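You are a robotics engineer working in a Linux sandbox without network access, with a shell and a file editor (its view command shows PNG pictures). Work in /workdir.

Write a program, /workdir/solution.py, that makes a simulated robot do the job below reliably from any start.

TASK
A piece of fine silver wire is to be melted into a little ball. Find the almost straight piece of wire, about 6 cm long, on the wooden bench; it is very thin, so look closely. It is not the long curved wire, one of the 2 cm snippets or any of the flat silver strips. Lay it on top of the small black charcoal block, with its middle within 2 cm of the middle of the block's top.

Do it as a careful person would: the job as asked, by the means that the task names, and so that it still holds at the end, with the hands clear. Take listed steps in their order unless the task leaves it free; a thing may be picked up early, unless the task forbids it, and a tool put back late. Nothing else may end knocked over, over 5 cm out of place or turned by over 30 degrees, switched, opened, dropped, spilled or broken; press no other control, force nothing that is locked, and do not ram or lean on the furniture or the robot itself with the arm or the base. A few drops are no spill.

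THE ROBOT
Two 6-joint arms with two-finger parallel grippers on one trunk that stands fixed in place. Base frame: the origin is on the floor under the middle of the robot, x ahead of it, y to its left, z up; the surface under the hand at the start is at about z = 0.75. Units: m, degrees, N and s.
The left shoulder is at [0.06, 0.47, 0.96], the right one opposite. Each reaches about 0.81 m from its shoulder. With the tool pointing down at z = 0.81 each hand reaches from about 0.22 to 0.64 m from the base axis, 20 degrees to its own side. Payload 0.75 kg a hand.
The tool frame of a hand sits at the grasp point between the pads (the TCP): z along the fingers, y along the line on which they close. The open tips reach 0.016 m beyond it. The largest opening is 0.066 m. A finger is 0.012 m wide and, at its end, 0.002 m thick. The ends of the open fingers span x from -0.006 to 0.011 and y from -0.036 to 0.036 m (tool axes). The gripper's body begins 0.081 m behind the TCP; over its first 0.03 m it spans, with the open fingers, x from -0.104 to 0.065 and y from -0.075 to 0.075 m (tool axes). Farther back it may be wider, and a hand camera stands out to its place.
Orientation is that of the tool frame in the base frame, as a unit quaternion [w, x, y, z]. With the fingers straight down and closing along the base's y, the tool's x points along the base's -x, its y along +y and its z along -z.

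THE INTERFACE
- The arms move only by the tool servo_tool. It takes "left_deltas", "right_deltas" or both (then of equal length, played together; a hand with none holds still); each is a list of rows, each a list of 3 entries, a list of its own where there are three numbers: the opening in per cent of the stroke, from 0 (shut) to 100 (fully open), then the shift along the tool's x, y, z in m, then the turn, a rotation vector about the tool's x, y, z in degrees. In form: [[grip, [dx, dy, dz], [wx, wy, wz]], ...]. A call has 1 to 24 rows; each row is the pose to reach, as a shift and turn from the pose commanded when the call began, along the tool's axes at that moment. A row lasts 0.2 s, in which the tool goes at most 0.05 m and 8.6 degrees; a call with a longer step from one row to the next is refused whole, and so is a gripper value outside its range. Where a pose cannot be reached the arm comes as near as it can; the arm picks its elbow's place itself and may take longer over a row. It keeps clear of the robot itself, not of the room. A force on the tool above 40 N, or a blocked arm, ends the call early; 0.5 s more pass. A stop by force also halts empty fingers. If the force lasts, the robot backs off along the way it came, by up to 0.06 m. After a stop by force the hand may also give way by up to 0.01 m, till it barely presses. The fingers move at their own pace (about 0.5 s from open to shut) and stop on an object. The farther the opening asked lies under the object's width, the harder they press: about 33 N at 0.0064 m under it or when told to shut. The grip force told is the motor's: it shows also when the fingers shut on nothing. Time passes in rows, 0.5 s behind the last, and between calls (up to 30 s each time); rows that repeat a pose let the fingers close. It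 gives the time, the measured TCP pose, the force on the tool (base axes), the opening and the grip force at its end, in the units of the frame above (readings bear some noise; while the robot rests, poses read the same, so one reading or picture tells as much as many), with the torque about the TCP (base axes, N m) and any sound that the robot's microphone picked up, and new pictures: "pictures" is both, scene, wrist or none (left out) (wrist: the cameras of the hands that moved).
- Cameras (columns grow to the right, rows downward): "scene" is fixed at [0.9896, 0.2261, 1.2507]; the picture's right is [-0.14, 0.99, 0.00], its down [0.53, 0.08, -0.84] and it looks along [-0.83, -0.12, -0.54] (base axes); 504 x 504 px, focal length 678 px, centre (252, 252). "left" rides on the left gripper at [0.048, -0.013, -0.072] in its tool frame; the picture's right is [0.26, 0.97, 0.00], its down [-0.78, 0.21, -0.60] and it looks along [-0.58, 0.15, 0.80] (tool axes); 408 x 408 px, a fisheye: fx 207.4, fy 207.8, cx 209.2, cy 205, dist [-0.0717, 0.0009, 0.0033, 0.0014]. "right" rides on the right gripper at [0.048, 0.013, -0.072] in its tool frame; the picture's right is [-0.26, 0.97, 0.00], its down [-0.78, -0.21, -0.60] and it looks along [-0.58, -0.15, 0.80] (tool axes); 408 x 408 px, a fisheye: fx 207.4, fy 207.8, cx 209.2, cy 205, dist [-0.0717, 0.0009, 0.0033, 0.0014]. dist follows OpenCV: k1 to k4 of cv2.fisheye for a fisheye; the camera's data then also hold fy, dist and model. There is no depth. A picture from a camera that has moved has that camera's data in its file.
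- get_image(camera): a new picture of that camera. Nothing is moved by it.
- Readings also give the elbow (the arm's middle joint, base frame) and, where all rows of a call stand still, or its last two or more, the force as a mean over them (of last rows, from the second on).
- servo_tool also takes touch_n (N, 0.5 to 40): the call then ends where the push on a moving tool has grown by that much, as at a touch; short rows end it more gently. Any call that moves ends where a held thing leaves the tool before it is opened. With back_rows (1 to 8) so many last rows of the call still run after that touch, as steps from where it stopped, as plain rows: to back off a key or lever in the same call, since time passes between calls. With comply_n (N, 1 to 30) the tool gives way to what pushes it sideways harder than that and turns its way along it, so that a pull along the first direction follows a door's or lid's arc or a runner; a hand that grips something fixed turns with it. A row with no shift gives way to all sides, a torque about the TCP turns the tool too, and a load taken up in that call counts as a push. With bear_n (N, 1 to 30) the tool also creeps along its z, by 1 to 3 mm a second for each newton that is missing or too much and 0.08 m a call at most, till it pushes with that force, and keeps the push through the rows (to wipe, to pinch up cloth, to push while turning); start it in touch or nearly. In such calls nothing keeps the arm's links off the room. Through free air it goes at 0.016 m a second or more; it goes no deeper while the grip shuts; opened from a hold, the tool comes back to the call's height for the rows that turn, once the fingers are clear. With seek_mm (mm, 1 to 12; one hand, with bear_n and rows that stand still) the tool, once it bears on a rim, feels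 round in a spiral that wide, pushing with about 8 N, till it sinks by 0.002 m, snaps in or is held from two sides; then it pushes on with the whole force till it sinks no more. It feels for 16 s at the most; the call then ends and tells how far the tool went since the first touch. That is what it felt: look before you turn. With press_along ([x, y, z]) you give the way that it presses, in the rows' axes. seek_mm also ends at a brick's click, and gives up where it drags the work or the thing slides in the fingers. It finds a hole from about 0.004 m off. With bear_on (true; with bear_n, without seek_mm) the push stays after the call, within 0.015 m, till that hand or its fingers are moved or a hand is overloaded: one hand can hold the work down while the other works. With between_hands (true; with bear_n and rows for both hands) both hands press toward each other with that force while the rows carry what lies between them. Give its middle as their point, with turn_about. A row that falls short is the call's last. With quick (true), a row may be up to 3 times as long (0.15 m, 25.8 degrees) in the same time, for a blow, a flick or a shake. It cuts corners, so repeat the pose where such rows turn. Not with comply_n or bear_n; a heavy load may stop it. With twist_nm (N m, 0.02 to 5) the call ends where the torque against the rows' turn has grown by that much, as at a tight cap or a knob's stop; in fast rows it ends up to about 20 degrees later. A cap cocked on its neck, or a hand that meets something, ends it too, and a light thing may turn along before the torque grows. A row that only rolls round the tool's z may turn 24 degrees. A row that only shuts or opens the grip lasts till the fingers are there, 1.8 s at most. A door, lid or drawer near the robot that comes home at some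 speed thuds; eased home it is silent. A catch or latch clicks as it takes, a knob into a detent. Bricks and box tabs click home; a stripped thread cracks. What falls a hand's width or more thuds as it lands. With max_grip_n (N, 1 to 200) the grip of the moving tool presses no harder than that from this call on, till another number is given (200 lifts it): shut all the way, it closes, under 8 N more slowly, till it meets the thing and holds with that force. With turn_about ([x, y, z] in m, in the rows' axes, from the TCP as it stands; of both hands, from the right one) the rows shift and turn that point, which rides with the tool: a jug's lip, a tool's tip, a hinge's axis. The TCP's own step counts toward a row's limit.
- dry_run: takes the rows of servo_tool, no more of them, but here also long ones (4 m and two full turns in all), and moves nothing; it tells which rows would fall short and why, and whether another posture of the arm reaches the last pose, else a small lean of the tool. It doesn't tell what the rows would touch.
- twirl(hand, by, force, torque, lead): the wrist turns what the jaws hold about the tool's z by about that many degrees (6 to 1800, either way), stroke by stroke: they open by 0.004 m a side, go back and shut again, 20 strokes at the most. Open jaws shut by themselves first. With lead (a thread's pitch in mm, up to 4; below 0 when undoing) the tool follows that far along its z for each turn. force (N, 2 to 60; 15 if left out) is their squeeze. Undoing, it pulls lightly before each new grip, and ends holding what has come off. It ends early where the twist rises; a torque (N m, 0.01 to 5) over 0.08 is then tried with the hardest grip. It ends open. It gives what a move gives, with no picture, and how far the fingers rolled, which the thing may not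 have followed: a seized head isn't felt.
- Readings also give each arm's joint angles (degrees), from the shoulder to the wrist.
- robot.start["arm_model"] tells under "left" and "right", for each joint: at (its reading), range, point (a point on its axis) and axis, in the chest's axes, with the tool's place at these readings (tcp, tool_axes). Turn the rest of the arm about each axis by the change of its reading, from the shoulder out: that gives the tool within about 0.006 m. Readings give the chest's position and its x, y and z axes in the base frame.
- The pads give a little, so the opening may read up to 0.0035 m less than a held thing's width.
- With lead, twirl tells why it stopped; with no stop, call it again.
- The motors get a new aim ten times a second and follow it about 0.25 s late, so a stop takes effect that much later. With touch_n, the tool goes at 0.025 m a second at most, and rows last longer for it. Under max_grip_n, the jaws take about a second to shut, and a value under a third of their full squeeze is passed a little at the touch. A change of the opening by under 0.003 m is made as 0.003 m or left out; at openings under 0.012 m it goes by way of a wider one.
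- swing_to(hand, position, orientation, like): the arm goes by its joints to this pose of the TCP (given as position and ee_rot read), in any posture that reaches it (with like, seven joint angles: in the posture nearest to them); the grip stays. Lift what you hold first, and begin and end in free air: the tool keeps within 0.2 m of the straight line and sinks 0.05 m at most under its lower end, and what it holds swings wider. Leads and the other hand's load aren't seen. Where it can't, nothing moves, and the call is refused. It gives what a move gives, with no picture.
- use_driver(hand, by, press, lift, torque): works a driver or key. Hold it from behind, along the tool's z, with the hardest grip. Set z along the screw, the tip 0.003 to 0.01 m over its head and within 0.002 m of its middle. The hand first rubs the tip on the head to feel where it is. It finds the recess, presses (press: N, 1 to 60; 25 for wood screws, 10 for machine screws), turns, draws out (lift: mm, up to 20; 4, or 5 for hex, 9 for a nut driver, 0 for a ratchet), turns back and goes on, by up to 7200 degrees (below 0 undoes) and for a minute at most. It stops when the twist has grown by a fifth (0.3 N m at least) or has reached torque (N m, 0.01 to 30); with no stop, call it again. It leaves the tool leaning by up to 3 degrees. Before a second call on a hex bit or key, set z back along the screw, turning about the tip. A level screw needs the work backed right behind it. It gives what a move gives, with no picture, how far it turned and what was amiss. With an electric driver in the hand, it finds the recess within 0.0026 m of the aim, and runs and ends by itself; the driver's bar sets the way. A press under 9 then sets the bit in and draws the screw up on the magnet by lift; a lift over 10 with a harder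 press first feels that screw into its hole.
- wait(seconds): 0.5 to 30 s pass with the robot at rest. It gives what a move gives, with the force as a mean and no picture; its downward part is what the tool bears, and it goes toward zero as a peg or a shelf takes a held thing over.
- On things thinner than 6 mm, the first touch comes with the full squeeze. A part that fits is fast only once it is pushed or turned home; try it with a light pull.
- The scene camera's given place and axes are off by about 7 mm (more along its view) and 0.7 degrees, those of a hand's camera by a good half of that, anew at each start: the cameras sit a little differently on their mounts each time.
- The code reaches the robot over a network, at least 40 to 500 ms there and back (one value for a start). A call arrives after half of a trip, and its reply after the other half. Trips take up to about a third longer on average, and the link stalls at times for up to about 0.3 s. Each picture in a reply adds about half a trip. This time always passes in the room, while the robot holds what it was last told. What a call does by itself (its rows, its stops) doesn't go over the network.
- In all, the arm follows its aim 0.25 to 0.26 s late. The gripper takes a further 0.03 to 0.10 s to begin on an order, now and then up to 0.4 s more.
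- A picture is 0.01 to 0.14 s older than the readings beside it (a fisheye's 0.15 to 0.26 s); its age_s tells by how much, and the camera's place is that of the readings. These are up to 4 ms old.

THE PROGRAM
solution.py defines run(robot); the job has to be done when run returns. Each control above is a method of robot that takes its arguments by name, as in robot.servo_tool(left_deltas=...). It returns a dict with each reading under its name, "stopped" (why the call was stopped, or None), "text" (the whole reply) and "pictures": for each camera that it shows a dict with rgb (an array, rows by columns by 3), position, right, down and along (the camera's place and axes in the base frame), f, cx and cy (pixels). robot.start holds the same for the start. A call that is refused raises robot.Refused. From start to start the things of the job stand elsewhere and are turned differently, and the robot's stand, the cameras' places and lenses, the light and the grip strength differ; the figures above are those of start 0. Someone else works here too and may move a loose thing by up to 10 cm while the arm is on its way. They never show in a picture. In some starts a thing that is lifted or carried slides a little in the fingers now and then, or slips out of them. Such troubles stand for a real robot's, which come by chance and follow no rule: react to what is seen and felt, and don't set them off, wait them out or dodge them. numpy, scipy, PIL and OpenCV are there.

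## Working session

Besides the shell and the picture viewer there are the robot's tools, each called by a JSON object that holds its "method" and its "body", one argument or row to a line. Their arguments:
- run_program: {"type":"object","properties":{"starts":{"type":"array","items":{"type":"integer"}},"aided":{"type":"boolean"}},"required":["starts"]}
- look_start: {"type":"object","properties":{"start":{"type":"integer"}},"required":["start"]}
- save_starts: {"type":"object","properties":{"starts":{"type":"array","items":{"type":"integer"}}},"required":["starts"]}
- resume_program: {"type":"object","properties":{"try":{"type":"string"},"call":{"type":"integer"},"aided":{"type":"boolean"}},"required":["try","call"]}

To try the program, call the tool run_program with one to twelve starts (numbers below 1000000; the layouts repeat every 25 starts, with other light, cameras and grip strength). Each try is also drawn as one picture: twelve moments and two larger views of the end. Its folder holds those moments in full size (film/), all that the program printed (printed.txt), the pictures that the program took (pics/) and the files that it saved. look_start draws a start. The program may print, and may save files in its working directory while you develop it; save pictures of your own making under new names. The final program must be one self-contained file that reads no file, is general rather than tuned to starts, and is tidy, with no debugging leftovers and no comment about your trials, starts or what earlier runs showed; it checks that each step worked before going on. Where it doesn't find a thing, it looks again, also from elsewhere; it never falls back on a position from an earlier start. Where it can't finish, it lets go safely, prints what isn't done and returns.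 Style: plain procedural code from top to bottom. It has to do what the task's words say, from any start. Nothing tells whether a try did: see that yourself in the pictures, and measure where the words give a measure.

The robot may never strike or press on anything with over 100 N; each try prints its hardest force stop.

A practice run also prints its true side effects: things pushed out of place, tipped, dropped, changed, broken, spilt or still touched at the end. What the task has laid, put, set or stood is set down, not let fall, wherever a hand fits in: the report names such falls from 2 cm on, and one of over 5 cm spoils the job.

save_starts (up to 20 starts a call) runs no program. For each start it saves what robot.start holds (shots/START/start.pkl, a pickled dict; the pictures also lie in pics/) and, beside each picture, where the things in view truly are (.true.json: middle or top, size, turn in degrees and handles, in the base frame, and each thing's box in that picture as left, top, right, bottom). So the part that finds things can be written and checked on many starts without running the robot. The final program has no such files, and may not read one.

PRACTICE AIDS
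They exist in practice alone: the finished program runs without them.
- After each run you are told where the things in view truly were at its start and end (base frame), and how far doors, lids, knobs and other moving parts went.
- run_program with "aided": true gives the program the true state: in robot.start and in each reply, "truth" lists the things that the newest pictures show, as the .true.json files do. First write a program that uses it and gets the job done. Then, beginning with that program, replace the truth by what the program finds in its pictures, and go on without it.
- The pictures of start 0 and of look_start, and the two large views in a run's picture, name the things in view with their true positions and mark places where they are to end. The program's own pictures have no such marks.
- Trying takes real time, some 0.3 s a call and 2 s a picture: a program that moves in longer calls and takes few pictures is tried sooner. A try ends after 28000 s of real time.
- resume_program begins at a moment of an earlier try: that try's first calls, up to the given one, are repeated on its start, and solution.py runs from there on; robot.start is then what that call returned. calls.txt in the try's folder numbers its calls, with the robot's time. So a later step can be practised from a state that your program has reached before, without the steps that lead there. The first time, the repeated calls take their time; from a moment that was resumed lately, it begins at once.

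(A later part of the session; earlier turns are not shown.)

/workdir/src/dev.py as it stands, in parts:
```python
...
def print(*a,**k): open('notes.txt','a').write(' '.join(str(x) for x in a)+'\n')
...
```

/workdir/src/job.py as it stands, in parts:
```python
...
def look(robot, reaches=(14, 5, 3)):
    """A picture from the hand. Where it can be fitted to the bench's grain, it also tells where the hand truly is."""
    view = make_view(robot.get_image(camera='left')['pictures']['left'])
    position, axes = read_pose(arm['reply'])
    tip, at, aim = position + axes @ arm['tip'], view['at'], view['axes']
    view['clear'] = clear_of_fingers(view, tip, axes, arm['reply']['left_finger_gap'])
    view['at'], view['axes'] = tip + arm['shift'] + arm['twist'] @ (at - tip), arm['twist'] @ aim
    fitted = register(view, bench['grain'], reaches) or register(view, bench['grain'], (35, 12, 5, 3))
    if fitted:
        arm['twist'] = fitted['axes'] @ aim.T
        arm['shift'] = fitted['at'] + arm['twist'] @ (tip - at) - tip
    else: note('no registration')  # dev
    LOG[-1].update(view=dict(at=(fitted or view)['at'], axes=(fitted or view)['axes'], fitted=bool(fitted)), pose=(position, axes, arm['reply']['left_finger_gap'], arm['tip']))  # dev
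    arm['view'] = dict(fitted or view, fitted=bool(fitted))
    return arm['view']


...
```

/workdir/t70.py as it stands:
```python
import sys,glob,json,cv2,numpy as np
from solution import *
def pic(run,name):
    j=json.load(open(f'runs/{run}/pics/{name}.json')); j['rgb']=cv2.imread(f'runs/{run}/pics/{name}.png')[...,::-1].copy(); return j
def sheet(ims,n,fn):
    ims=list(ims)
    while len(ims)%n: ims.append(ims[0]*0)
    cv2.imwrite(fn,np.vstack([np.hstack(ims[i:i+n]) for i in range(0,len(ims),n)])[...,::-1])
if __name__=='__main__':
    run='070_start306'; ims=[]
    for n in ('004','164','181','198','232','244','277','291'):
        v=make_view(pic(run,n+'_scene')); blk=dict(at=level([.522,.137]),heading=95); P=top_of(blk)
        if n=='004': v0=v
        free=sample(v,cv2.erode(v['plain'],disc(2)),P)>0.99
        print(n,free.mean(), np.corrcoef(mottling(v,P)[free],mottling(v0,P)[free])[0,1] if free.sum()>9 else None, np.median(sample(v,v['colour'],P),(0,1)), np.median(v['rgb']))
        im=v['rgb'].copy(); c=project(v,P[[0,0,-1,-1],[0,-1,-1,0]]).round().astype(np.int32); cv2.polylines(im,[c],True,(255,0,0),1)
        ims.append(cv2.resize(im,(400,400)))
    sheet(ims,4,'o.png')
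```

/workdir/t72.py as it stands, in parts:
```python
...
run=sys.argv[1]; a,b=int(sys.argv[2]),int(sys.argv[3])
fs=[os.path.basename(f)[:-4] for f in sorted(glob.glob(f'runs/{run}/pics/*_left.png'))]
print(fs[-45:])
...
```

View /workdir/o.png

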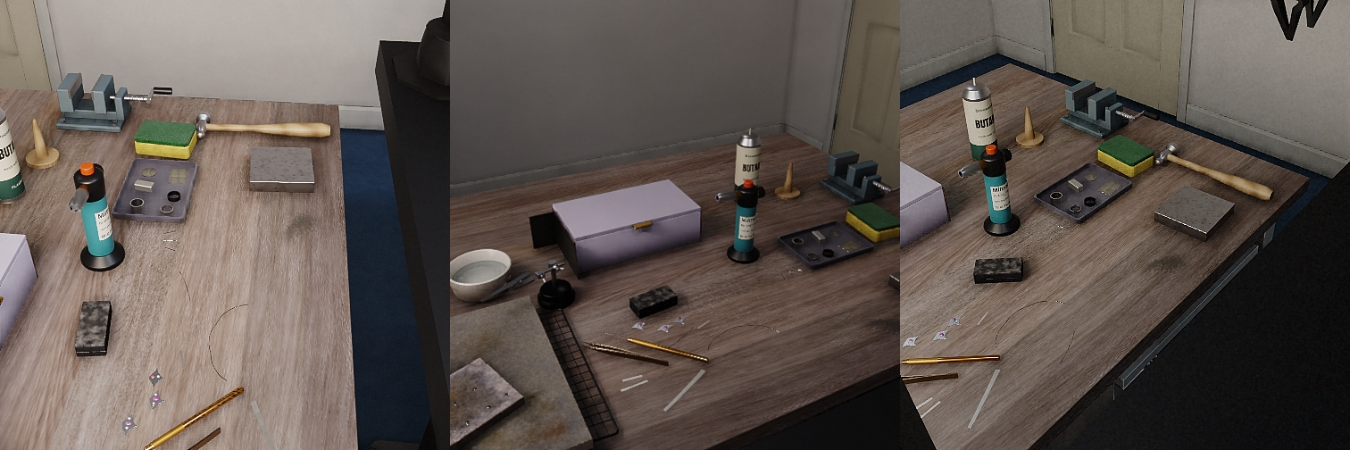

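{"method": "run_program", "body": {
  "starts": [421,503,511,515,517,500,501,502,504,507,509]
}}

```text
start 421: the program ran to its end; ended at 552 s after 307 calls; force stops 0; side effects: none; picture: runs/078_start421/film.png
truly, at the start (base frame, m): short silver wire middle [0.319, 0.15, 0.75], turned -90.0 degrees; charcoal block middle [0.496, 0.111, 0.76], turned 43.0 degrees; brass tweezers arm middle [0.439, 0.327, 0.755], turned to -0.0 degrees (shut 0.0, open 4.0); brass tweezers middle [0.44, 0.321, 0.755], turned 46.0 degrees; short silver offcut middle [0.394, 0.328, 0.75], turned -90.0 degrees; long silver offcut middle [0.38, 0.331, 0.75], turned -90.0 degrees; soldering pick middle [0.434, 0.277, 0.754], turned 43.0 degrees; silver star plate middle [0.486, 0.276, 0.75], turned -90.0 degrees; third hand arm middle [0.59, 0.401, 0.818], turned to 0.0 degrees (shut -25.0, open 50.0); third hand jaw middle [0.58, 0.439, 0.826], turned to -0.0 degrees (shut 0.0, open 10.0); silver bezel strip middle [0.328, 0.304, 0.751], turned -90.0 degrees; first silver bezel strip bend middle [0.336, 0.286, 0.75], turned to 0.0 degrees (shut 0.0, open 80.0); silver star plate middle [0.464, 0.244, 0.75], turned -90.0 degrees; second silver bezel strip bend middle [0.345, 0.27, 0.75], turned to 0.0 degrees (shut 0.0, open 80.0); third silver bezel strip bend middle [0.352, 0.254, 0.751], turned to 0.0 degrees (shut 0.0, open 80.0); third hand swivel middle [0.61, 0.371, 0.818], turned to 0.0 degrees (shut -80.0, open 80.0)
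truly, at the end (base frame, m): short silver wire middle [0.497, 0.109, 0.77], turned -170.0 degrees; charcoal block middle [0.496, 0.111, 0.76], turned 43.0 degrees; butane blowtorch middle [0.585, 0.041, 0.821], turned -90.0 degrees; second long silver wire bend middle [0.415, 0.129, 0.75], turned to -0.0 degrees (shut 0.0, open 80.0); first long silver wire bend middle [0.417, 0.164, 0.75], turned to -0.0 degrees (shut 0.0, open 80.0); thin silver offcut middle [0.447, 0.186, 0.75], turned -90.0 degrees; silver star plate middle [0.47, 0.215, 0.75], turned -90.0 degrees; long silver wire middle [0.403, 0.196, 0.75], turned -90.0 degrees; silver star plate middle [0.464, 0.244, 0.75], turned -90.0 degrees; soldering pick middle [0.434, 0.277, 0.754], turned 43.0 degrees; narrow silver ring middle [0.515, -0.08, 0.756], turned -90.0 degrees; silver star plate middle [0.486, 0.276, 0.75], turned -90.0 degrees; wide silver ring middle [0.56, -0.08, 0.76], turned -90.0 degrees; blackened silver ring middle [0.51, -0.112, 0.757], turned -90.0 degrees; brass tweezers middle [0.44, 0.321, 0.755], turned 46.0 degrees; brass tweezers arm middle [0.439, 0.327, 0.755], turned to -0.0 degrees (shut 0.0, open 4.0)
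truly, parts that move: brass tweezers arm turns from 0 (shut) to 4 (open) degrees: -0 at the start, -0 to -0 on the way, -0 at the end; third hand arm turns from -25 (shut) to 50 (open) degrees: 0 at the start, 0 to 0 on the way, 0 at the end; third hand jaw turns from 0 (shut) to 10 (open) degrees: -0 at the start, -0 to -0 on the way, -0 at the end; first silver bezel strip bend turns from 0 (shut) to 80 (open) degrees: 0 at the start, 0 to 0 on the way, 0 at the end; second silver bezel strip bend turns from 0 (shut) to 80 (open) degrees: 0 at the start, 0 to 0 on the way, 0 at the end; third silver bezel strip bend turns from 0 (shut) to 80 (open) degrees: 0 at the start, 0 to 0 on the way, 0 at the end; third hand swivel turns from -80 (shut) to 80 (open) degrees: 0 at the start, 0 to 0 on the way, 0 at the end; copper tongs arm turns from 0 (shut) to 9 (open) degrees: -0 at the start, -0 to -0 on the way, -0 at the end
Done: the wire lies on the charcoal block.

start 503: the program ran to its end; ended at 272 s after 159 calls; force stops 0; side effects: none; picture: runs/078_start503/film.png
truly, at the start (base frame, m): charcoal block middle [0.613, 0.098, 0.76], turned 179.0 degrees; third hand jaw middle [0.58, 0.339, 0.826], turned to -0.0 degrees (shut 0.0, open 10.0); third hand arm middle [0.59, 0.301, 0.818], turned to 0.0 degrees (shut -25.0, open 50.0); third hand swivel middle [0.61, 0.271, 0.818], turned to 0.0 degrees (shut -80.0, open 80.0); brass tweezers arm middle [0.439, 0.227, 0.755], turned to -0.0 degrees (shut 0.0, open 4.0); soldering block middle [0.409, 0.456, 0.786], turned -69.0 degrees; brass tweezers middle [0.44, 0.221, 0.755], turned 46.0 degrees; third hand stand middle [0.611, 0.272, 0.781], turned -90.0 degrees; soldering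 board middle [0.451, 0.465, 0.771], turned -90.0 degrees; short silver offcut middle [0.394, 0.228, 0.75], turned -90.0 degrees; third long silver wire bend middle [0.394, 0.0, 0.75], turned to -0.0 degrees (shut 0.0, open 80.0); long silver offcut middle [0.38, 0.231, 0.75], turned -90.0 degrees; silver star plate middle [0.487, 0.176, 0.75], turned -90.0 degrees; wire rack middle [0.443, 0.476, 0.757], turned -90.0 degrees; soldering pick middle [0.434, 0.177, 0.754], turned 43.0 degrees; second long silver wire bend middle [0.415, 0.029, 0.75], turned to -0.0 degrees (shut 0.0, open 80.0)
truly, at the end (base frame, m): short silver wire middle [0.614, 0.096, 0.77], turned -158.0 degrees; charcoal block middle [0.613, 0.098, 0.76], turned 179.0 degrees; lilac case lid middle [0.728, 0.096, 0.822], turned to -0.0 degrees (shut 0.0, open 105.0); third hand swivel middle [0.61, 0.271, 0.818], turned to 0.0 degrees (shut -80.0, open 80.0); lilac case middle [0.729, 0.096, 0.784], turned -90.0 degrees; torch igniter button middle [0.585, -0.075, 0.897], slid to -0.0 (shut 0.0, open 0.005); steel heat shield middle [0.712, 0.245, 0.785], turned -90.0 degrees; third hand arm middle [0.59, 0.301, 0.818], turned to 0.0 degrees (shut -25.0, open 50.0); torch gas knob middle [0.585, -0.1, 0.875], turned to 0.0 degrees (shut 0.0, open 120.0); third hand stand middle [0.611, 0.272, 0.781], turned -90.0 degrees; butane blowtorch middle [0.585, -0.059, 0.821], turned -90.0 degrees; third hand jaw middle [0.58, 0.339, 0.826], turned to -0.0 degrees (shut 0.0, open 10.0); silver star plate middle [0.487, 0.176, 0.75], turned -90.0 degrees; silver star plate middle [0.47, 0.115, 0.75], turned -90.0 degrees; soldering pick middle [0.434, 0.177, 0.754], turned 43.0 degrees; brass tweezers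 arm middle [0.439, 0.227, 0.755], turned to -0.0 degrees (shut 0.0, open 4.0)
truly, parts that move: third hand jaw turns from 0 (shut) to 10 (open) degrees: -0 at the start, -0 to -0 on the way, -0 at the end; third hand arm turns from -25 (shut) to 50 (open) degrees: 0 at the start, 0 to 0 on the way, 0 at the end; third hand swivel turns from -80 (shut) to 80 (open) degrees: 0 at the start, 0 to 0 on the way, 0 at the end; brass tweezers arm turns from 0 (shut) to 4 (open) degrees: -0 at the start, -0 to -0 on the way, -0 at the end; third long silver wire bend turns from 0 (shut) to 80 (open) degrees: -0 at the start, -0 to -0 on the way, -0 at the end; second long silver wire bend turns from 0 (shut) to 80 (open) degrees: -0 at the start, -0 to -0 on the way, -0 at the end; copper tongs arm turns from 0 (shut) to 9 (open) degrees: -0 at the start, -0 to -0 on the way, -0 at the end; vice crank turns from 0 (shut) to 3420 (open) degrees: 0 at the start, 0 to 0 on the way, 0 at the end
Done: the wire lies on the charcoal block.

start 511: the program ran to its end; ended at 517 s after 280 calls; force stops 0; side effects: none; picture: runs/078_start511/film.png
truly, at the start (base frame, m): charcoal block middle [0.578, 0.056, 0.76], turned 2.0 degrees; soldering pick middle [0.434, 0.177, 0.754], turned 43.0 degrees; second silver bezel strip bend middle [0.345, 0.17, 0.75], turned to 0.0 degrees (shut 0.0, open 80.0); third silver bezel strip bend middle [0.352, 0.154, 0.751], turned to 0.0 degrees (shut 0.0, open 80.0); first silver bezel strip bend middle [0.336, 0.186, 0.75], turned to 0.0 degrees (shut 0.0, open 80.0); fourth silver bezel strip bend middle [0.358, 0.141, 0.752], turned to 0.0 degrees (shut 0.0, open 80.0); brass tweezers middle [0.44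, 0.221, 0.755], turned 46.0 degrees; long silver offcut middle [0.38, 0.231, 0.75], turned -90.0 degrees; short silver offcut middle [0.394, 0.228, 0.75], turned -90.0 degrees; silver bezel strip middle [0.328, 0.204, 0.751], turned -90.0 degrees; brass tweezers arm middle [0.439, 0.227, 0.755], turned to -0.0 degrees (shut 0.0, open 4.0); silver star plate middle [0.464, 0.143, 0.75], turned -90.0 degrees; silver star plate middle [0.487, 0.176, 0.75], turned -90.0 degrees; torch igniter button middle [0.585, -0.075, 0.897], slid to -0.0 (shut 0.0, open 0.005); silver star plate middle [0.47, 0.115, 0.75], turned -90.0 degrees; thin silver offcut middle [0.447, 0.086, 0.75], turned -90.0 degrees
truly, at the end (base frame, m): short silver wire middle [0.581, 0.055, 0.77], turned 44.0 degrees; charcoal block middle [0.578, 0.056, 0.76], turned 2.0 degrees; torch igniter button middle [0.585, -0.075, 0.897], slid to -0.0 (shut 0.0, open 0.005); lilac case lid middle [0.728, 0.096, 0.822], turned to -0.0 degrees (shut 0.0, open 105.0); torch gas knob middle [0.585, -0.1, 0.875], turned to 0.0 degrees (shut 0.0, open 120.0); butane blowtorch middle [0.585, -0.059, 0.821], turned -90.0 degrees; lilac case middle [0.729, 0.096, 0.784], turned -90.0 degrees; silver star plate middle [0.47, 0.115, 0.75], turned -90.0 degrees; white stone middle [0.49, 0.169, 0.751], turned -90.0 degrees; pink stone middle [0.489, 0.175, 0.752], turned -90.0 degrees; silver star plate middle [0.487, 0.176, 0.75], turned -90.0 degrees; white stone middle [0.49, 0.18, 0.751], turned -90.0 degrees; silver star plate middle [0.464, 0.143, 0.75], turned -90.0 degrees; third hand arm middle [0.59, 0.301, 0.818], turned to 0.0 degrees (shut -25.0, open 50.0); steel heat shield middle [0.712, 0.245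, 0.785], turned -90.0 degrees; thin silver offcut middle [0.447, 0.086, 0.75], turned -90.0 degrees
truly, parts that move: second silver bezel strip bend turns from 0 (shut) to 80 (open) degrees: 0 at the start, 0 to 0 on the way, 0 at the end; third silver bezel strip bend turns from 0 (shut) to 80 (open) degrees: 0 at the start, 0 to 0 on the way, 0 at the end; first silver bezel strip bend turns from 0 (shut) to 80 (open) degrees: 0 at the start, 0 to 0 on the way, 0 at the end; fourth silver bezel strip bend turns from 0 (shut) to 80 (open) degrees: 0 at the start, 0 to 0 on the way, 0 at the end; brass tweezers arm turns from 0 (shut) to 4 (open) degrees: -0 at the start, -0 to -0 on the way, -0 at the end; torch igniter button slides from 0 (shut) to 5 (open) mm: -0 at the start, -0 to -0 on the way, -0 at the end; third hand arm turns from -25 (shut) to 50 (open) degrees: 0 at the start, 0 to 0 on the way, 0 at the end; third hand jaw turns from 0 (shut) to 10 (open) degrees: -0 at the start, -0 to -0 on the way, -0 at the end
Done: the wire lies on the charcoal block.

start 515: the program ran to its end; ended at 334 s after 157 calls; force stops 0; side effects: none; picture: runs/078_start515/film.png
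truly, at the start (base frame, m): short silver wire middle [0.374, 0.092, 0.75], turned -90.0 degrees; charcoal block middle [0.486, 0.152, 0.76], turned -33.0 degrees; first silver bezel strip bend middle [0.336, 0.286, 0.75], turned to 0.0 degrees (shut 0.0, open 80.0); second silver bezel strip bend middle [0.345, 0.27, 0.75], turned to 0.0 degrees (shut 0.0, open 80.0); third silver bezel strip bend middle [0.352, 0.254, 0.751], turned to 0.0 degrees (shut 0.0, open 80.0); silver bezel strip middle [0.328, 0.304, 0.751], turned -90.0 degrees; fourth silver bezel strip bend middle [0.358, 0.241, 0.752], turned to 0.0 degrees (shut 0.0, open 80.0); long silver offcut middle [0.38, 0.331, 0.75], turned -90.0 degrees; soldering pick middle [0.434, 0.277, 0.754], turned 43.0 degrees; short silver offcut middle [0.394, 0.328, 0.75], turned -90.0 degrees; brass tweezers middle [0.44, 0.321, 0.755], turned 46.0 degrees; brass tweezers arm middle [0.439, 0.327, 0.755], turned to -0.0 degrees (shut 0.0, open 4.0); steel bench block middle [0.35, -0.2, 0.76], turned -86.0 degrees; silver star plate middle [0.464, 0.244, 0.75], turned -90.0 degrees; silver star plate middle [0.486, 0.276, 0.75], turned -90.0 degrees; silver star plate middle [0.47, 0.215, 0.75], turned -90.0 degrees
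truly, at the end (base frame, m): short silver wire middle [0.489, 0.146, 0.77], turned 130.0 degrees; charcoal block middle [0.485, 0.151, 0.76], turned -33.0 degrees; torch igniter button middle [0.585, 0.025, 0.897], slid to -0.0 (shut 0.0, open 0.005); torch gas knob middle [0.585, 0.0, 0.875], turned to 0.0 degrees (shut 0.0, open 120.0); butane blowtorch middle [0.585, 0.041, 0.821], turned -90.0 degrees; thin silver offcut middle [0.447, 0.186, 0.75], turned -90.0 degrees; red stone middle [0.475, 0.214, 0.752], turned -60.0 degrees; white stone middle [0.47, 0.213, 0.751], turned -90.0 degrees; silver star plate middle [0.47, 0.215, 0.75], turned -90.0 degrees; blue stone middle [0.468, 0.215, 0.751], turned -90.0 degrees; opal stone middle [0.468, 0.237, 0.751], turned -90.0 degrees; purple stone middle [0.466, 0.243, 0.752], turned -90.0 degrees; silver star plate middle [0.464, 0.244, 0.75], turned -90.0 degrees; opal stone middle [0.468, 0.248, 0.751], turned -90.0 degrees; green stone middle [0.467, 0.251, 0.751], turned -90.0 degrees; white stone middle [0.49, 0.269, 0.751], turned -90.0 degrees
truly, parts that move: first silver bezel strip bend turns from 0 (shut) to 80 (open) degrees: 0 at the start, 0 to 0 on the way, 0 at the end; second silver bezel strip bend turns from 0 (shut) to 80 (open) degrees: 0 at the start, 0 to 0 on the way, 0 at the end; third silver bezel strip bend turns from 0 (shut) to 80 (open) degrees: 0 at the start, 0 to 0 on the way, 0 at the end; fourth silver bezel strip bend turns from 0 (shut) to 80 (open) degrees: 0 at the start, 0 to 0 on the way, 0 at the end; brass tweezers arm turns from 0 (shut) to 4 (open) degrees: -0 at the start, -0 to -0 on the way, -0 at the end; copper tongs arm turns from 0 (shut) to 9 (open) degrees: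 -0 at the start, -0 to -0 on the way, -0 at the end; pickle pot dial turns from 0 (shut) to 90 (open) degrees: 0 at the start, 0 to 0 on the way, 0 at the end; vice crank turns from 0 (shut) to 3420 (open) degrees: 0 at the start, 0 to 0 on the way, 0 at the end
Done: the wire lies on the charcoal block.

start 517: the program ran to its end; ended at 309 s after 186 calls; force stops 0; side effects: none; picture: runs/078_start517/film.png
truly, at the start (base frame, m): short silver wire middle [0.393, 0.029, 0.751], turned -90.0 degrees; charcoal block middle [0.614, 0.194, 0.76], turned 53.0 degrees; brass tweezers middle [0.44, 0.271, 0.755], turned 46.0 degrees; brass tweezers arm middle [0.439, 0.277, 0.755], turned to -0.0 degrees (shut 0.0, open 4.0); soldering pick middle [0.434, 0.227, 0.754], turned 43.0 degrees; short silver offcut middle [0.394, 0.278, 0.75], turned -90.0 degrees; long silver offcut middle [0.38, 0.281, 0.75], turned -90.0 degrees; silver star plate middle [0.487, 0.226, 0.75], turned -90.0 degrees; silver star plate middle [0.464, 0.193, 0.75], turned -90.0 degrees; third hand arm middle [0.59, 0.351, 0.818], turned to 0.0 degrees (shut -25.0, open 50.0); third hand swivel middle [0.61, 0.321, 0.818], turned to 0.0 degrees (shut -80.0, open 80.0); third hand jaw middle [0.58, 0.389, 0.826], turned to -0.0 degrees (shut 0.0, open 10.0); second silver bezel strip bend middle [0.345, 0.22, 0.75], turned to 0.0 degrees (shut 0.0, open 80.0); third silver bezel strip bend middle [0.352, 0.204, 0.751], turned to 0.0 degrees (shut 0.0, open 80.0); first silver bezel strip bend middle [0.336, 0.236, 0.75], turned to 0.0 degrees (shut 0.0, open 80.0); fourth silver bezel strip bend middle [0.358, 0.191, 0.752], turned to 0.0 degrees (shut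 0.0, open 80.0)
truly, at the end (base frame, m): short silver wire middle [0.582, 0.19, 0.75], turned -142.0 degrees; charcoal block middle [0.614, 0.194, 0.76], turned 53.0 degrees; third hand swivel middle [0.61, 0.321, 0.818], turned to 0.0 degrees (shut -80.0, open 80.0); third hand arm middle [0.59, 0.351, 0.818], turned to 0.0 degrees (shut -25.0, open 50.0); lilac case lid middle [0.728, 0.146, 0.822], turned to -0.0 degrees (shut 0.0, open 105.0); third hand jaw middle [0.58, 0.389, 0.826], turned to -0.0 degrees (shut 0.0, open 10.0); third hand stand middle [0.611, 0.322, 0.781], turned -90.0 degrees; steel heat shield middle [0.712, 0.295, 0.785], turned -90.0 degrees; pink stone middle [0.489, 0.225, 0.752], turned -90.0 degrees; white stone middle [0.49, 0.23, 0.751], turned -90.0 degrees; white stone middle [0.49, 0.219, 0.751], turned -90.0 degrees; silver star plate middle [0.487, 0.226, 0.75], turned -90.0 degrees; lilac case middle [0.729, 0.146, 0.784], turned -90.0 degrees; silver star plate middle [0.464, 0.193, 0.75], turned -90.0 degrees; silver star plate middle [0.47, 0.165, 0.75], turned -90.0 degrees; torch igniter button middle [0.585, -0.025, 0.897], slid to -0.0 (shut 0.0, open 0.005)
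truly, parts that move: brass tweezers arm turns from 0 (shut) to 4 (open) degrees: -0 at the start, -0 to -0 on the way, -0 at the end; third hand arm turns from -25 (shut) to 50 (open) degrees: 0 at the start, 0 to 0 on the way, 0 at the end; third hand swivel turns from -80 (shut) to 80 (open) degrees: 0 at the start, 0 to 0 on the way, 0 at the end; third hand jaw turns from 0 (shut) to 10 (open) degrees: -0 at the start, -0 to -0 on the way, -0 at the end; second silver bezel strip bend turns from 0 (shut) to 80 (open) degrees: 0 at the start, 0 to 0 on the way, 0 at the end; third silver bezel strip bend turns from 0 (shut) to 80 (open) degrees: 0 at the start, 0 to 0 on the way, 0 at the end; first silver bezel strip bend turns from 0 (shut) to 80 (open) degrees: 0 at the start, 0 to 0 on the way, 0 at the end; fourth silver bezel strip bend turns from 0 (shut) to 80 (open) degrees: 0 at the start, 0 to 0 on the way, 0 at the end
Done: the wire lies on the charcoal block.

start 500: the program ran to its end; ended at 462 s after 272 calls; force stops 0; side effects: none; picture: runs/078_start500/film.png
truly, at the start (base frame, m): short silver wire middle [0.541, 0.146, 0.75], turned -90.0 degrees; charcoal block middle [0.501, 0.057, 0.76], turned 32.0 degrees; torch igniter button middle [0.585, -0.075, 0.897], slid to -0.0 (shut 0.0, open 0.005); torch gas knob middle [0.585, -0.1, 0.875], turned to 0.0 degrees (shut 0.0, open 120.0); brass tweezers middle [0.44, 0.221, 0.755], turned 46.0 degrees; brass tweezers arm middle [0.439, 0.227, 0.755], turned to -0.0 degrees (shut 0.0, open 4.0); short silver offcut middle [0.394, 0.228, 0.75], turned -90.0 degrees; long silver offcut middle [0.38, 0.231, 0.75], turned -90.0 degrees; soldering pick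 middle [0.434, 0.177, 0.754], turned 43.0 degrees; thin silver offcut middle [0.447, 0.086, 0.75], turned -90.0 degrees; silver bezel strip middle [0.328, 0.204, 0.751], turned -90.0 degrees; first silver bezel strip bend middle [0.336, 0.186, 0.75], turned to 0.0 degrees (shut 0.0, open 80.0); second silver bezel strip bend middle [0.345, 0.17, 0.75], turned to 0.0 degrees (shut 0.0, open 80.0); butane blowtorch middle [0.585, -0.059, 0.821], turned -90.0 degrees; third silver bezel strip bend middle [0.352, 0.154, 0.751], turned to 0.0 degrees (shut 0.0, open 80.0); fourth silver bezel strip bend middle [0.358, 0.141, 0.752], turned to 0.0 degrees (shut 0.0, open 80.0)
truly, at the end (base frame, m): short silver wire middle [0.502, 0.052, 0.77], turned -174.0 degrees; charcoal block middle [0.501, 0.057, 0.76], turned 32.0 degrees; torch igniter button middle [0.585, -0.075, 0.897], slid to -0.0 (shut 0.0, open 0.005); thin silver offcut middle [0.447, 0.086, 0.75], turned -90.0 degrees; first long silver wire bend middle [0.417, 0.064, 0.75], turned to -0.0 degrees (shut 0.0, open 80.0); red stone middle [0.475, 0.114, 0.752], turned -60.0 degrees; butane blowtorch middle [0.585, -0.059, 0.821], turned -90.0 degrees; silver star plate middle [0.47, 0.115, 0.75], turned -90.0 degrees; long silver wire middle [0.403, 0.096, 0.75], turned -90.0 degrees; opal stone middle [0.468, 0.137, 0.751], turned -90.0 degrees; purple stone middle [0.466, 0.143, 0.752], turned -90.0 degrees; silver star plate middle [0.464, 0.144, 0.75], turned -90.0 degrees; opal stone middle [0.468, 0.148, 0.751], turned -90.0 degrees; green stone middle [0.467, 0.151, 0.751], turned -90.0 degrees; soldering pick middle [0.434, 0.177, 0.754], turned 43.0 degrees; silver star plate middle [0.486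, 0.176, 0.75], turned -90.0 degrees
truly, parts that move: torch igniter button slides from 0 (shut) to 5 (open) mm: -0 at the start, -0 to -0 on the way, -0 at the end; torch gas knob turns from 0 (shut) to 120 (open) degrees: 0 at the start, 0 to 0 on the way, 0 at the end; brass tweezers arm turns from 0 (shut) to 4 (open) degrees: -0 at the start, -0 to -0 on the way, -0 at the end; first silver bezel strip bend turns from 0 (shut) to 80 (open) degrees: 0 at the start, 0 to 0 on the way, 0 at the end; second silver bezel strip bend turns from 0 (shut) to 80 (open) degrees: 0 at the start, 0 to 0 on the way, 0 at the end; third silver bezel strip bend turns from 0 (shut) to 80 (open) degrees: 0 at the start, 0 to 0 on the way, 0 at the end; fourth silver bezel strip bend turns from 0 (shut) to 80 (open) degrees: 0 at the start, 0 to 0 on the way, 0 at the end; third hand arm turns from -25 (shut) to 50 (open) degrees: 0 at the start, 0 to 0 on the way, 0 at the end
Done: the wire lies on the charcoal block.

start 501: the program ran to its end; ended at 372 s after 193 calls; force stops 0; side effects: none; picture: runs/078_start501/film.png
truly, at the start (base frame, m): short silver wire middle [0.316, 0.023, 0.75], turned -90.0 degrees; charcoal block middle [0.568, 0.169, 0.76], turned 11.0 degrees; third hand jaw middle [0.58, 0.339, 0.826], turned to -0.0 degrees (shut 0.0, open 10.0); third hand arm middle [0.59, 0.301, 0.818], turned to 0.0 degrees (shut -25.0, open 50.0); brass tweezers arm middle [0.439, 0.227, 0.755], turned to -0.0 degrees (shut 0.0, open 4.0); brass tweezers middle [0.44, 0.221, 0.755], turned 46.0 degrees; short silver offcut middle [0.394, 0.228, 0.75], turned -90.0 degrees; long silver offcut middle [0.38, 0.231, 0.75], turned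 -90.0 degrees; third hand swivel middle [0.61, 0.271, 0.818], turned to 0.0 degrees (shut -80.0, open 80.0); soldering block middle [0.408, 0.456, 0.786], turned -69.0 degrees; third long silver wire bend middle [0.394, 0.0, 0.75], turned to -0.0 degrees (shut 0.0, open 80.0); soldering board middle [0.451, 0.465, 0.771], turned -90.0 degrees; soldering pick middle [0.434, 0.177, 0.754], turned 43.0 degrees; silver star plate middle [0.486, 0.176, 0.75], turned -90.0 degrees; silver bezel strip middle [0.328, 0.204, 0.751], turned -90.0 degrees; torch igniter button middle [0.585, -0.075, 0.897], slid to -0.0 (shut 0.0, open 0.005)
truly, at the end (base frame, m): short silver wire middle [0.563, 0.169, 0.77], turned -127.0 degrees; charcoal block middle [0.568, 0.17, 0.76], turned 11.0 degrees; third hand swivel middle [0.61, 0.271, 0.818], turned to 0.0 degrees (shut -80.0, open 80.0); third hand arm middle [0.59, 0.301, 0.818], turned to 0.0 degrees (shut -25.0, open 50.0); third hand jaw middle [0.58, 0.339, 0.826], turned to -0.0 degrees (shut 0.0, open 10.0); lilac case lid middle [0.728, 0.097, 0.822], turned to -0.0 degrees (shut 0.0, open 105.0); third hand stand middle [0.61, 0.272, 0.781], turned -90.0 degrees; steel heat shield middle [0.711, 0.245, 0.785], turned -90.0 degrees; white stone middle [0.49, 0.181, 0.751], turned -90.0 degrees; pink stone middle [0.489, 0.175, 0.752], turned -90.0 degrees; white stone middle [0.49, 0.169, 0.751], turned -90.0 degrees; silver star plate middle [0.486, 0.176, 0.75], turned -90.0 degrees; lilac case middle [0.728, 0.097, 0.784], turned -90.0 degrees; silver star plate middle [0.464, 0.144, 0.75], turned -90.0 degrees; silver star plate middle [0.47, 0.115, 0.75], turned -90.0 degrees; brass tweezers arm middle [0.439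, 0.227, 0.755], turned to -0.0 degrees (shut 0.0, open 4.0)
truly, parts that move: third hand jaw turns from 0 (shut) to 10 (open) degrees: -0 at the start, -0 to -0 on the way, -0 at the end; third hand arm turns from -25 (shut) to 50 (open) degrees: 0 at the start, 0 to 0 on the way, 0 at the end; brass tweezers arm turns from 0 (shut) to 4 (open) degrees: -0 at the start, -0 to -0 on the way, -0 at the end; third hand swivel turns from -80 (shut) to 80 (open) degrees: 0 at the start, 0 to 0 on the way, 0 at the end; third long silver wire bend turns from 0 (shut) to 80 (open) degrees: -0 at the start, -0 to -0 on the way, -0 at the end; torch igniter button slides from 0 (shut) to 5 (open) mm: -0 at the start, -0 to -0 on the way, -0 at the end; first silver bezel strip bend turns from 0 (shut) to 80 (open) degrees: 0 at the start, 0 to 0 on the way, 0 at the end; fourth silver bezel strip bend turns from 0 (shut) to 80 (open) degrees: 0 at the start, 0 to 0 on the way, 0 at the end
Done: the wire lies on the charcoal block.

start 502: the program ran to its end; ended at 328 s after 182 calls; force stops 0; side effects: none; picture: runs/078_start502/film.png
truly, at the start (base frame, m): short silver wire middle [0.354, 0.12, 0.75], turned -90.0 degrees; charcoal block middle [0.488, 0.017, 0.76], turned -32.0 degrees; soldering pick middle [0.434, 0.177, 0.754], turned 43.0 degrees; third silver bezel strip bend middle [0.352, 0.154, 0.751], turned to 0.0 degrees (shut 0.0, open 80.0); second silver bezel strip bend middle [0.345, 0.17, 0.75], turned to 0.0 degrees (shut 0.0, open 80.0); fourth silver bezel strip bend middle [0.358, 0.141, 0.752], turned to 0.0 degrees (shut 0.0, open 80.0); first silver bezel strip bend middle [0.336, 0.186, 0.75], turned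 to 0.0 degrees (shut 0.0, open 80.0); brass tweezers middle [0.44, 0.221, 0.755], turned 46.0 degrees; silver bezel strip middle [0.328, 0.204, 0.751], turned -90.0 degrees; short silver offcut middle [0.394, 0.228, 0.75], turned -90.0 degrees; long silver offcut middle [0.38, 0.231, 0.75], turned -90.0 degrees; brass tweezers arm middle [0.439, 0.227, 0.755], turned to -0.0 degrees (shut 0.0, open 4.0); silver star plate middle [0.464, 0.143, 0.75], turned -90.0 degrees; silver star plate middle [0.487, 0.176, 0.75], turned -90.0 degrees; silver star plate middle [0.47, 0.115, 0.75], turned -90.0 degrees; torch igniter button middle [0.585, -0.075, 0.897], slid to -0.0 (shut 0.0, open 0.005)
truly, at the end (base frame, m): short silver wire middle [0.488, 0.021, 0.77], turned 172.0 degrees; charcoal block middle [0.486, 0.02, 0.76], turned -32.0 degrees; torch igniter button middle [0.585, -0.075, 0.897], slid to -0.0 (shut 0.0, open 0.005); torch gas knob middle [0.585, -0.1, 0.875], turned to 0.0 degrees (shut 0.0, open 120.0); butane blowtorch middle [0.585, -0.059, 0.821], turned -90.0 degrees; thin silver offcut middle [0.447, 0.086, 0.75], turned -90.0 degrees; red stone middle [0.475, 0.114, 0.752], turned -60.0 degrees; white stone middle [0.47, 0.113, 0.751], turned -90.0 degrees; silver star plate middle [0.47, 0.115, 0.75], turned -90.0 degrees; silver star plate middle [0.464, 0.143, 0.75], turned -90.0 degrees; lilac case lid middle [0.728, 0.096, 0.822], turned to -0.0 degrees (shut 0.0, open 105.0); silver star plate middle [0.487, 0.176, 0.75], turned -90.0 degrees; soldering pick middle [0.434, 0.177, 0.754], turned 43.0 degrees; narrow silver ring middle [0.515, -0.18, 0.756], turned -90.0 degrees; wide silver ring middle [0.56, -0.18, 0.76], turned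 -90.0 degrees; lilac case middle [0.729, 0.096, 0.784], turned -90.0 degrees
truly, parts that move: third silver bezel strip bend turns from 0 (shut) to 80 (open) degrees: 0 at the start, 0 to 0 on the way, 0 at the end; second silver bezel strip bend turns from 0 (shut) to 80 (open) degrees: 0 at the start, 0 to 0 on the way, 0 at the end; fourth silver bezel strip bend turns from 0 (shut) to 80 (open) degrees: 0 at the start, 0 to 0 on the way, 0 at the end; first silver bezel strip bend turns from 0 (shut) to 80 (open) degrees: 0 at the start, 0 to 0 on the way, 0 at the end; brass tweezers arm turns from 0 (shut) to 4 (open) degrees: -0 at the start, -0 to -0 on the way, -0 at the end; torch igniter button slides from 0 (shut) to 5 (open) mm: -0 at the start, -0 to -0 on the way, -0 at the end; third hand arm turns from -25 (shut) to 50 (open) degrees: 0 at the start, 0 to 0 on the way, 0 at the end; third hand jaw turns from 0 (shut) to 10 (open) degrees: -0 at the start, -0 to -0 on the way, -0 at the end
Done: the wire lies on the charcoal block.

start 504: the program ran to its end; ended at 292 s after 180 calls; force stops 0; side effects: none; picture: runs/078_start504/film.png
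truly, at the start (base frame, m): short silver wire middle [0.419, 0.013, 0.75], turned -90.0 degrees; charcoal block middle [0.593, 0.199, 0.76], turned -160.0 degrees; third hand jaw middle [0.58, 0.389, 0.826], turned to -0.0 degrees (shut 0.0, open 10.0); third hand arm middle [0.59, 0.351, 0.818], turned to 0.0 degrees (shut -25.0, open 50.0); third hand swivel middle [0.61, 0.321, 0.818], turned to 0.0 degrees (shut -80.0, open 80.0); brass tweezers arm middle [0.439, 0.277, 0.755], turned to -0.0 degrees (shut 0.0, open 4.0); brass tweezers middle [0.44, 0.271, 0.755], turned 46.0 degrees; torch igniter button middle [0.585, -0.025, 0.897], slid to -0.0 (shut 0.0, open 0.005); torch gas knob middle [0.585, -0.05, 0.875], turned to 0.0 degrees (shut 0.0, open 120.0); short silver offcut middle [0.394, 0.278, 0.75], turned -90.0 degrees; steel bench block middle [0.35, -0.25, 0.76], turned -86.0 degrees; long silver offcut middle [0.38, 0.281, 0.75], turned -90.0 degrees; silver star plate middle [0.486, 0.226, 0.75], turned -90.0 degrees; third hand stand middle [0.61, 0.322, 0.781], turned -90.0 degrees; soldering block middle [0.408, 0.506, 0.786], turned -69.0 degrees; soldering pick middle [0.434, 0.227, 0.754], turned 43.0 degrees
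truly, at the end (base frame, m): short silver wire middle [0.59, 0.2, 0.77], turned -139.0 degrees; charcoal block middle [0.592, 0.2, 0.76], turned -160.0 degrees; lilac case lid middle [0.728, 0.147, 0.822], turned to -0.0 degrees (shut 0.0, open 105.0); third hand swivel middle [0.61, 0.321, 0.818], turned to 0.0 degrees (shut -80.0, open 80.0); third hand arm middle [0.59, 0.351, 0.818], turned to 0.0 degrees (shut -25.0, open 50.0); steel heat shield middle [0.711, 0.295, 0.785], turned -90.0 degrees; lilac case middle [0.728, 0.147, 0.784], turned -90.0 degrees; third hand stand middle [0.61, 0.322, 0.781], turned -90.0 degrees; third hand jaw middle [0.58, 0.389, 0.826], turned to -0.0 degrees (shut 0.0, open 10.0); torch igniter button middle [0.585, -0.025, 0.897], slid to -0.0 (shut 0.0, open 0.005); torch gas knob middle [0.585, -0.05, 0.875], turned to 0.0 degrees (shut 0.0, open 120.0); butane blowtorch middle [0.585, -0.009, 0.821], turned -90.0 degrees; brass tweezers arm middle [0.439, 0.277, 0.755], turned to -0.0 degrees (shut 0.0, open 4.0); brass tweezers middle [0.44, 0.271, 0.755], turned 46.0 degrees; soldering pick middle [0.434, 0.227, 0.754], turned 43.0 degrees; quench bowl middle [0.695, 0.425, 0.773], turned -90.0 degrees
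truly, parts that move: third hand jaw turns from 0 (shut) to 10 (open) degrees: -0 at the start, -0 to -0 on the way, -0 at the end; third hand arm turns from -25 (shut) to 50 (open) degrees: 0 at the start, 0 to 0 on the way, 0 at the end; third hand swivel turns from -80 (shut) to 80 (open) degrees: 0 at the start, 0 to 0 on the way, 0 at the end; brass tweezers arm turns from 0 (shut) to 4 (open) degrees: -0 at the start, -0 to -0 on the way, -0 at the end; torch igniter button slides from 0 (shut) to 5 (open) mm: -0 at the start, -0 to -0 on the way, -0 at the end; torch gas knob turns from 0 (shut) to 120 (open) degrees: 0 at the start, 0 to 0 on the way, 0 at the end; first silver bezel strip bend turns from 0 (shut) to 80 (open) degrees: 0 at the start, 0 to 0 on the way, 0 at the end; fourth silver bezel strip bend turns from 0 (shut) to 80 (open) degrees: 0 at the start, 0 to 0 on the way, 0 at the end
Done: the wire lies on the charcoal block.

start 507: the program ran to its end; ended at 292 s after 158 calls; force stops 0; side effects: none; picture: runs/078_start507/film.png
truly, at the start (base frame, m): short silver wire middle [0.337, 0.201, 0.75], turned -90.0 degrees; charcoal block middle [0.495, 0.158, 0.76], turned 25.0 degrees; long silver offcut middle [0.38, 0.331, 0.75], turned -90.0 degrees; short silver offcut middle [0.394, 0.328, 0.75], turned -90.0 degrees; soldering block middle [0.409, 0.556, 0.786], turned -69.0 degrees; silver bezel strip middle [0.328, 0.304, 0.751], turned -90.0 degrees; brass tweezers arm middle [0.439, 0.327, 0.755], turned to -0.0 degrees (shut 0.0, open 4.0); brass tweezers middle [0.44, 0.321, 0.755], turned 46.0 degrees; first silver bezel strip bend middle [0.336, 0.286, 0.75], turned to 0.0 degrees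 (shut 0.0, open 80.0); second silver bezel strip bend middle [0.345, 0.27, 0.75], turned to 0.0 degrees (shut 0.0, open 80.0); soldering pick middle [0.434, 0.277, 0.754], turned 43.0 degrees; third silver bezel strip bend middle [0.352, 0.254, 0.751], turned to 0.0 degrees (shut 0.0, open 80.0); soldering board middle [0.451, 0.565, 0.771], turned -90.0 degrees; third hand jaw middle [0.58, 0.439, 0.826], turned to -0.0 degrees (shut 0.0, open 10.0); fourth silver bezel strip bend middle [0.358, 0.241, 0.752], turned to 0.0 degrees (shut 0.0, open 80.0); third hand arm middle [0.59, 0.401, 0.818], turned to 0.0 degrees (shut -25.0, open 50.0)
truly, at the end (base frame, m): short silver wire middle [0.494, 0.166, 0.77], turned 8.0 degrees; charcoal block middle [0.495, 0.158, 0.76], turned 25.0 degrees; thin silver offcut middle [0.447, 0.186, 0.75], turned -90.0 degrees; first long silver wire bend middle [0.418, 0.164, 0.75], turned to -0.0 degrees (shut 0.0, open 80.0); red stone middle [0.475, 0.214, 0.752], turned -60.0 degrees; silver star plate middle [0.47, 0.215, 0.75], turned -90.0 degrees; long silver wire middle [0.403, 0.196, 0.75], turned -90.0 degrees; butane blowtorch middle [0.585, 0.041, 0.821], turned -90.0 degrees; opal stone middle [0.468, 0.237, 0.751], turned -90.0 degrees; purple stone middle [0.466, 0.242, 0.752], turned -90.0 degrees; silver star plate middle [0.464, 0.243, 0.75], turned -90.0 degrees; opal stone middle [0.468, 0.248, 0.751], turned -90.0 degrees; soldering pick middle [0.434, 0.277, 0.754], turned 43.0 degrees; silver star plate middle [0.487, 0.276, 0.75], turned -90.0 degrees; fourth silver bezel strip bend middle [0.358, 0.241, 0.752], turned to 0.0 degrees (shut 0.0, open 80.0); third silver bezel strip bend middle [0.352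, 0.254, 0.751], turned to 0.0 degrees (shut 0.0, open 80.0)
truly, parts that move: brass tweezers arm turns from 0 (shut) to 4 (open) degrees: -0 at the start, -0 to -0 on the way, -0 at the end; first silver bezel strip bend turns from 0 (shut) to 80 (open) degrees: 0 at the start, 0 to 0 on the way, 0 at the end; second silver bezel strip bend turns from 0 (shut) to 80 (open) degrees: 0 at the start, 0 to 0 on the way, 0 at the end; third silver bezel strip bend turns from 0 (shut) to 80 (open) degrees: 0 at the start, 0 to 0 on the way, 0 at the end; third hand jaw turns from 0 (shut) to 10 (open) degrees: -0 at the start, -0 to -0 on the way, -0 at the end; fourth silver bezel strip bend turns from 0 (shut) to 80 (open) degrees: 0 at the start, 0 to 0 on the way, 0 at the end; third hand arm turns from -25 (shut) to 50 (open) degrees: 0 at the start, 0 to 0 on the way, 0 at the end; torch igniter button slides from 0 (shut) to 5 (open) mm: -0 at the start, -0 to -0 on the way, -0 at the end
Done: the wire lies on the charcoal block.

start 509: the program ran to its end; ended at 841 s after 485 calls; force stops 0; side effects: wire short on the floor; wire short was dropped, not set down; picture: runs/078_start509/film.png
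truly, at the start (base frame, m): charcoal block middle [0.595, 0.082, 0.76], turned -176.0 degrees; fourth silver bezel strip bend middle [0.358, 0.191, 0.752], turned to 0.0 degrees (shut 0.0, open 80.0); steel bench block middle [0.35, -0.25, 0.76], turned -86.0 degrees; third silver bezel strip bend middle [0.352, 0.204, 0.751], turned to 0.0 degrees (shut 0.0, open 80.0); second silver bezel strip bend middle [0.345, 0.22, 0.75], turned to 0.0 degrees (shut 0.0, open 80.0); first silver bezel strip bend middle [0.336, 0.236, 0.75], turned to 0.0 degrees (shut 0.0, open 80.0); silver bezel strip middle [0.328, 0.254, 0.751], turned -90.0 degrees; soldering pick middle [0.434, 0.227, 0.754], turned 43.0 degrees; torch igniter button middle [0.585, -0.025, 0.897], slid to -0.0 (shut 0.0, open 0.005); torch gas knob middle [0.585, -0.05, 0.875], turned to 0.0 degrees (shut 0.0, open 120.0); blackened silver ring middle [0.51, -0.162, 0.757], turned -90.0 degrees; long silver offcut middle [0.38, 0.281, 0.75], turned -90.0 degrees; brass tweezers middle [0.44, 0.271, 0.755], turned 46.0 degrees; narrow silver ring middle [0.515, -0.13, 0.756], turned -90.0 degrees; short silver offcut middle [0.394, 0.278, 0.75], turned -90.0 degrees; silver star plate middle [0.464, 0.194, 0.75], turned -90.0 degrees
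truly, at the end (base frame, m): charcoal block middle [0.595, 0.082, 0.76], turned -176.0 degrees; third silver bezel strip bend middle [0.352, 0.204, 0.751], turned to 0.0 degrees (shut 0.0, open 80.0); second silver bezel strip bend middle [0.345, 0.22, 0.75], turned to 0.0 degrees (shut 0.0, open 80.0); first silver bezel strip bend middle [0.336, 0.236, 0.75], turned to 0.0 degrees (shut 0.0, open 80.0); silver bezel strip middle [0.328, 0.254, 0.751], turned -90.0 degrees; soldering pick middle [0.434, 0.227, 0.754], turned 43.0 degrees; long silver offcut middle [0.38, 0.281, 0.75], turned -90.0 degrees; silver star plate middle [0.47, 0.165, 0.75], turned -90.0 degrees; short silver offcut middle [0.394, 0.278, 0.75], turned -90.0 degrees; silver star plate middle [0.464, 0.194, 0.75], turned -90.0 degrees; brass tweezers middle [0.44, 0.271, 0.755], turned 46.0 degrees; steel bench block middle [0.35, -0.25, 0.76], turned -86.0 degrees; brass tweezers arm middle [0.439, 0.277, 0.755], turned to -0.0 degrees (shut 0.0, open 4.0); jewellers hammer middle [0.39, -0.369, 0.762], turned 2.0 degrees; silver star plate middle [0.486, 0.226, 0.75], turned -90.0 degrees; torch igniter button middle [0.585, -0.025, 0.897], slid to -0.0 (shut 0.0, open 0.005)
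truly, parts that move: fourth silver bezel strip bend turns from 0 (shut) to 80 (open) degrees: 0 at the start, 0 to 0 on the way, 0 at the end; third silver bezel strip bend turns from 0 (shut) to 80 (open) degrees: 0 at the start, 0 to 0 on the way, 0 at the end; second silver bezel strip bend turns from 0 (shut) to 80 (open) degrees: 0 at the start, 0 to 0 on the way, 0 at the end; first silver bezel strip bend turns from 0 (shut) to 80 (open) degrees: 0 at the start, 0 to 0 on the way, 0 at the end; torch igniter button slides from 0 (shut) to 5 (open) mm: -0 at the start, -0 to -0 on the way, -0 at the end; torch gas knob turns from 0 (shut) to 120 (open) degrees: 0 at the start, 0 to 0 on the way, 0 at the end; brass tweezers arm turns from 0 (shut) to 4 (open) degrees: -0 at the start, -0 to -0 on the way, -0 at the end; third hand jaw turns from 0 (shut) to 10 (open) degrees: -0 at the start, -0 to -0 on the way, -0 at the end
Not done: the wire is not seen to lie on the block; the short wire and the block were not both found on the bench
```

```bash
cd /workdir; cmp solution.py cand074.py && echo same; for d in $(ls -d runs/078_*); do echo $d $(cat $d/printed.txt); done
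```

```text
same
runs/078_start421 Done: the wire lies on the charcoal block.
runs/078_start500 Done: the wire lies on the charcoal block.
runs/078_start501 Done: the wire lies on the charcoal block.
runs/078_start502 Done: the wire lies on the charcoal block.
runs/078_start503 Done: the wire lies on the charcoal block.
runs/078_start504 Done: the wire lies on the charcoal block.
runs/078_start507 Done: the wire lies on the charcoal block.
runs/078_start509 Not done: the wire is not seen to lie on the block; the short wire and the block were not both found on the bench
runs/078_start511 Done: the wire lies on the charcoal block.
runs/078_start515 Done: the wire lies on the charcoal block.
runs/078_start517 Done: the wire lies on the charcoal block.
```

```bash
cd /workdir; L=$(ls runs/078_start517/pics/*_left.png | sed 's/.*\///;s/_left.png//' | tail -6); echo $L; ls runs/078_start509/pics/*.png | sed 's/.*\///;s/.png//;s/_left//' | tr '\n' ' '; python3 - $L <<'E'
from t70 import *
import os
ims=[]
for n in sys.argv[1:]:
    p=pic('078_start517',n+'_left'); im=cv2.resize(p['rgb'][0:300,50:350],(450,450),interpolation=cv2.INTER_CUBIC); im=(255*(im/255)**0.6).astype('u1'); cv2.putText(im,n,(5,15),0,0.5,(255,255,0)); ims.append(im); print(n,p['position'])
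sheet(ims,3,'o.png')
ims=[]
for f in sorted(glob.glob('runs/078_start509/pics/*_left.png')):
    n=os.path.basename(f)[:3]; p=pic('078_start509',n+'_left')
    if p['position'][0]<0.345 and p['position'][2]<0.9:
        im=cv2.resize(p['rgb'][20:270,80:330],(300,300),interpolation=cv2.INTER_CUBIC); im=(255*(im/255)**0.7).astype('u1'); cv2.putText(im,n,(5,15),0,0.5,(255,255,0)); ims.append(im)
print(len(ims)); sheet(ims[-20:],5,'o2.png')
E
```

```text
164 178 180 190 205 213
000 000_right 000_scene 004_scene 006 010 016 021 026 030 034 039 044 052 054 057 059 060_scene 075 077 079 082 084 087 088_scene 090 092 094 095_scene 112 115 117 119 122 123_scene 125 126_scene 139 141 142_scene 144 146 147_scene 160 162 164 167 168_scene 170 172 174 175_scene 188 190 192 193_scene 195 197 199 200_scene 212 214 215_scene 227 229 231 233 235 236_scene 238 240 241_scene 256 258 260 262 263_scene 265 267 268_scene 279 281 284 286 288 290 297 302 306 310 314 318 321 325 326_scene 332 334 336 338 345 347 349 351 358 361 363 369 371 373 380 386 390 394 397 401 405 411 412_scene 417 419 421 428 430 432 434 442 444 446 448 455 459 463 467 470 474 477 482 483_scene 490 492 494 497 499 501 505 507 510 517 519 521 523 164 [0.2787, 0.069, 0.8726]
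178 [0.3185, 0.049, 0.8656]
180 [0.3089, 0.0515, 0.8642]
190 [0.3521, 0.0478, 0.8661]
205 [0.5619, 0.1492, 0.8556]
213 [0.5576, 0.1755, 0.8755]
21
```

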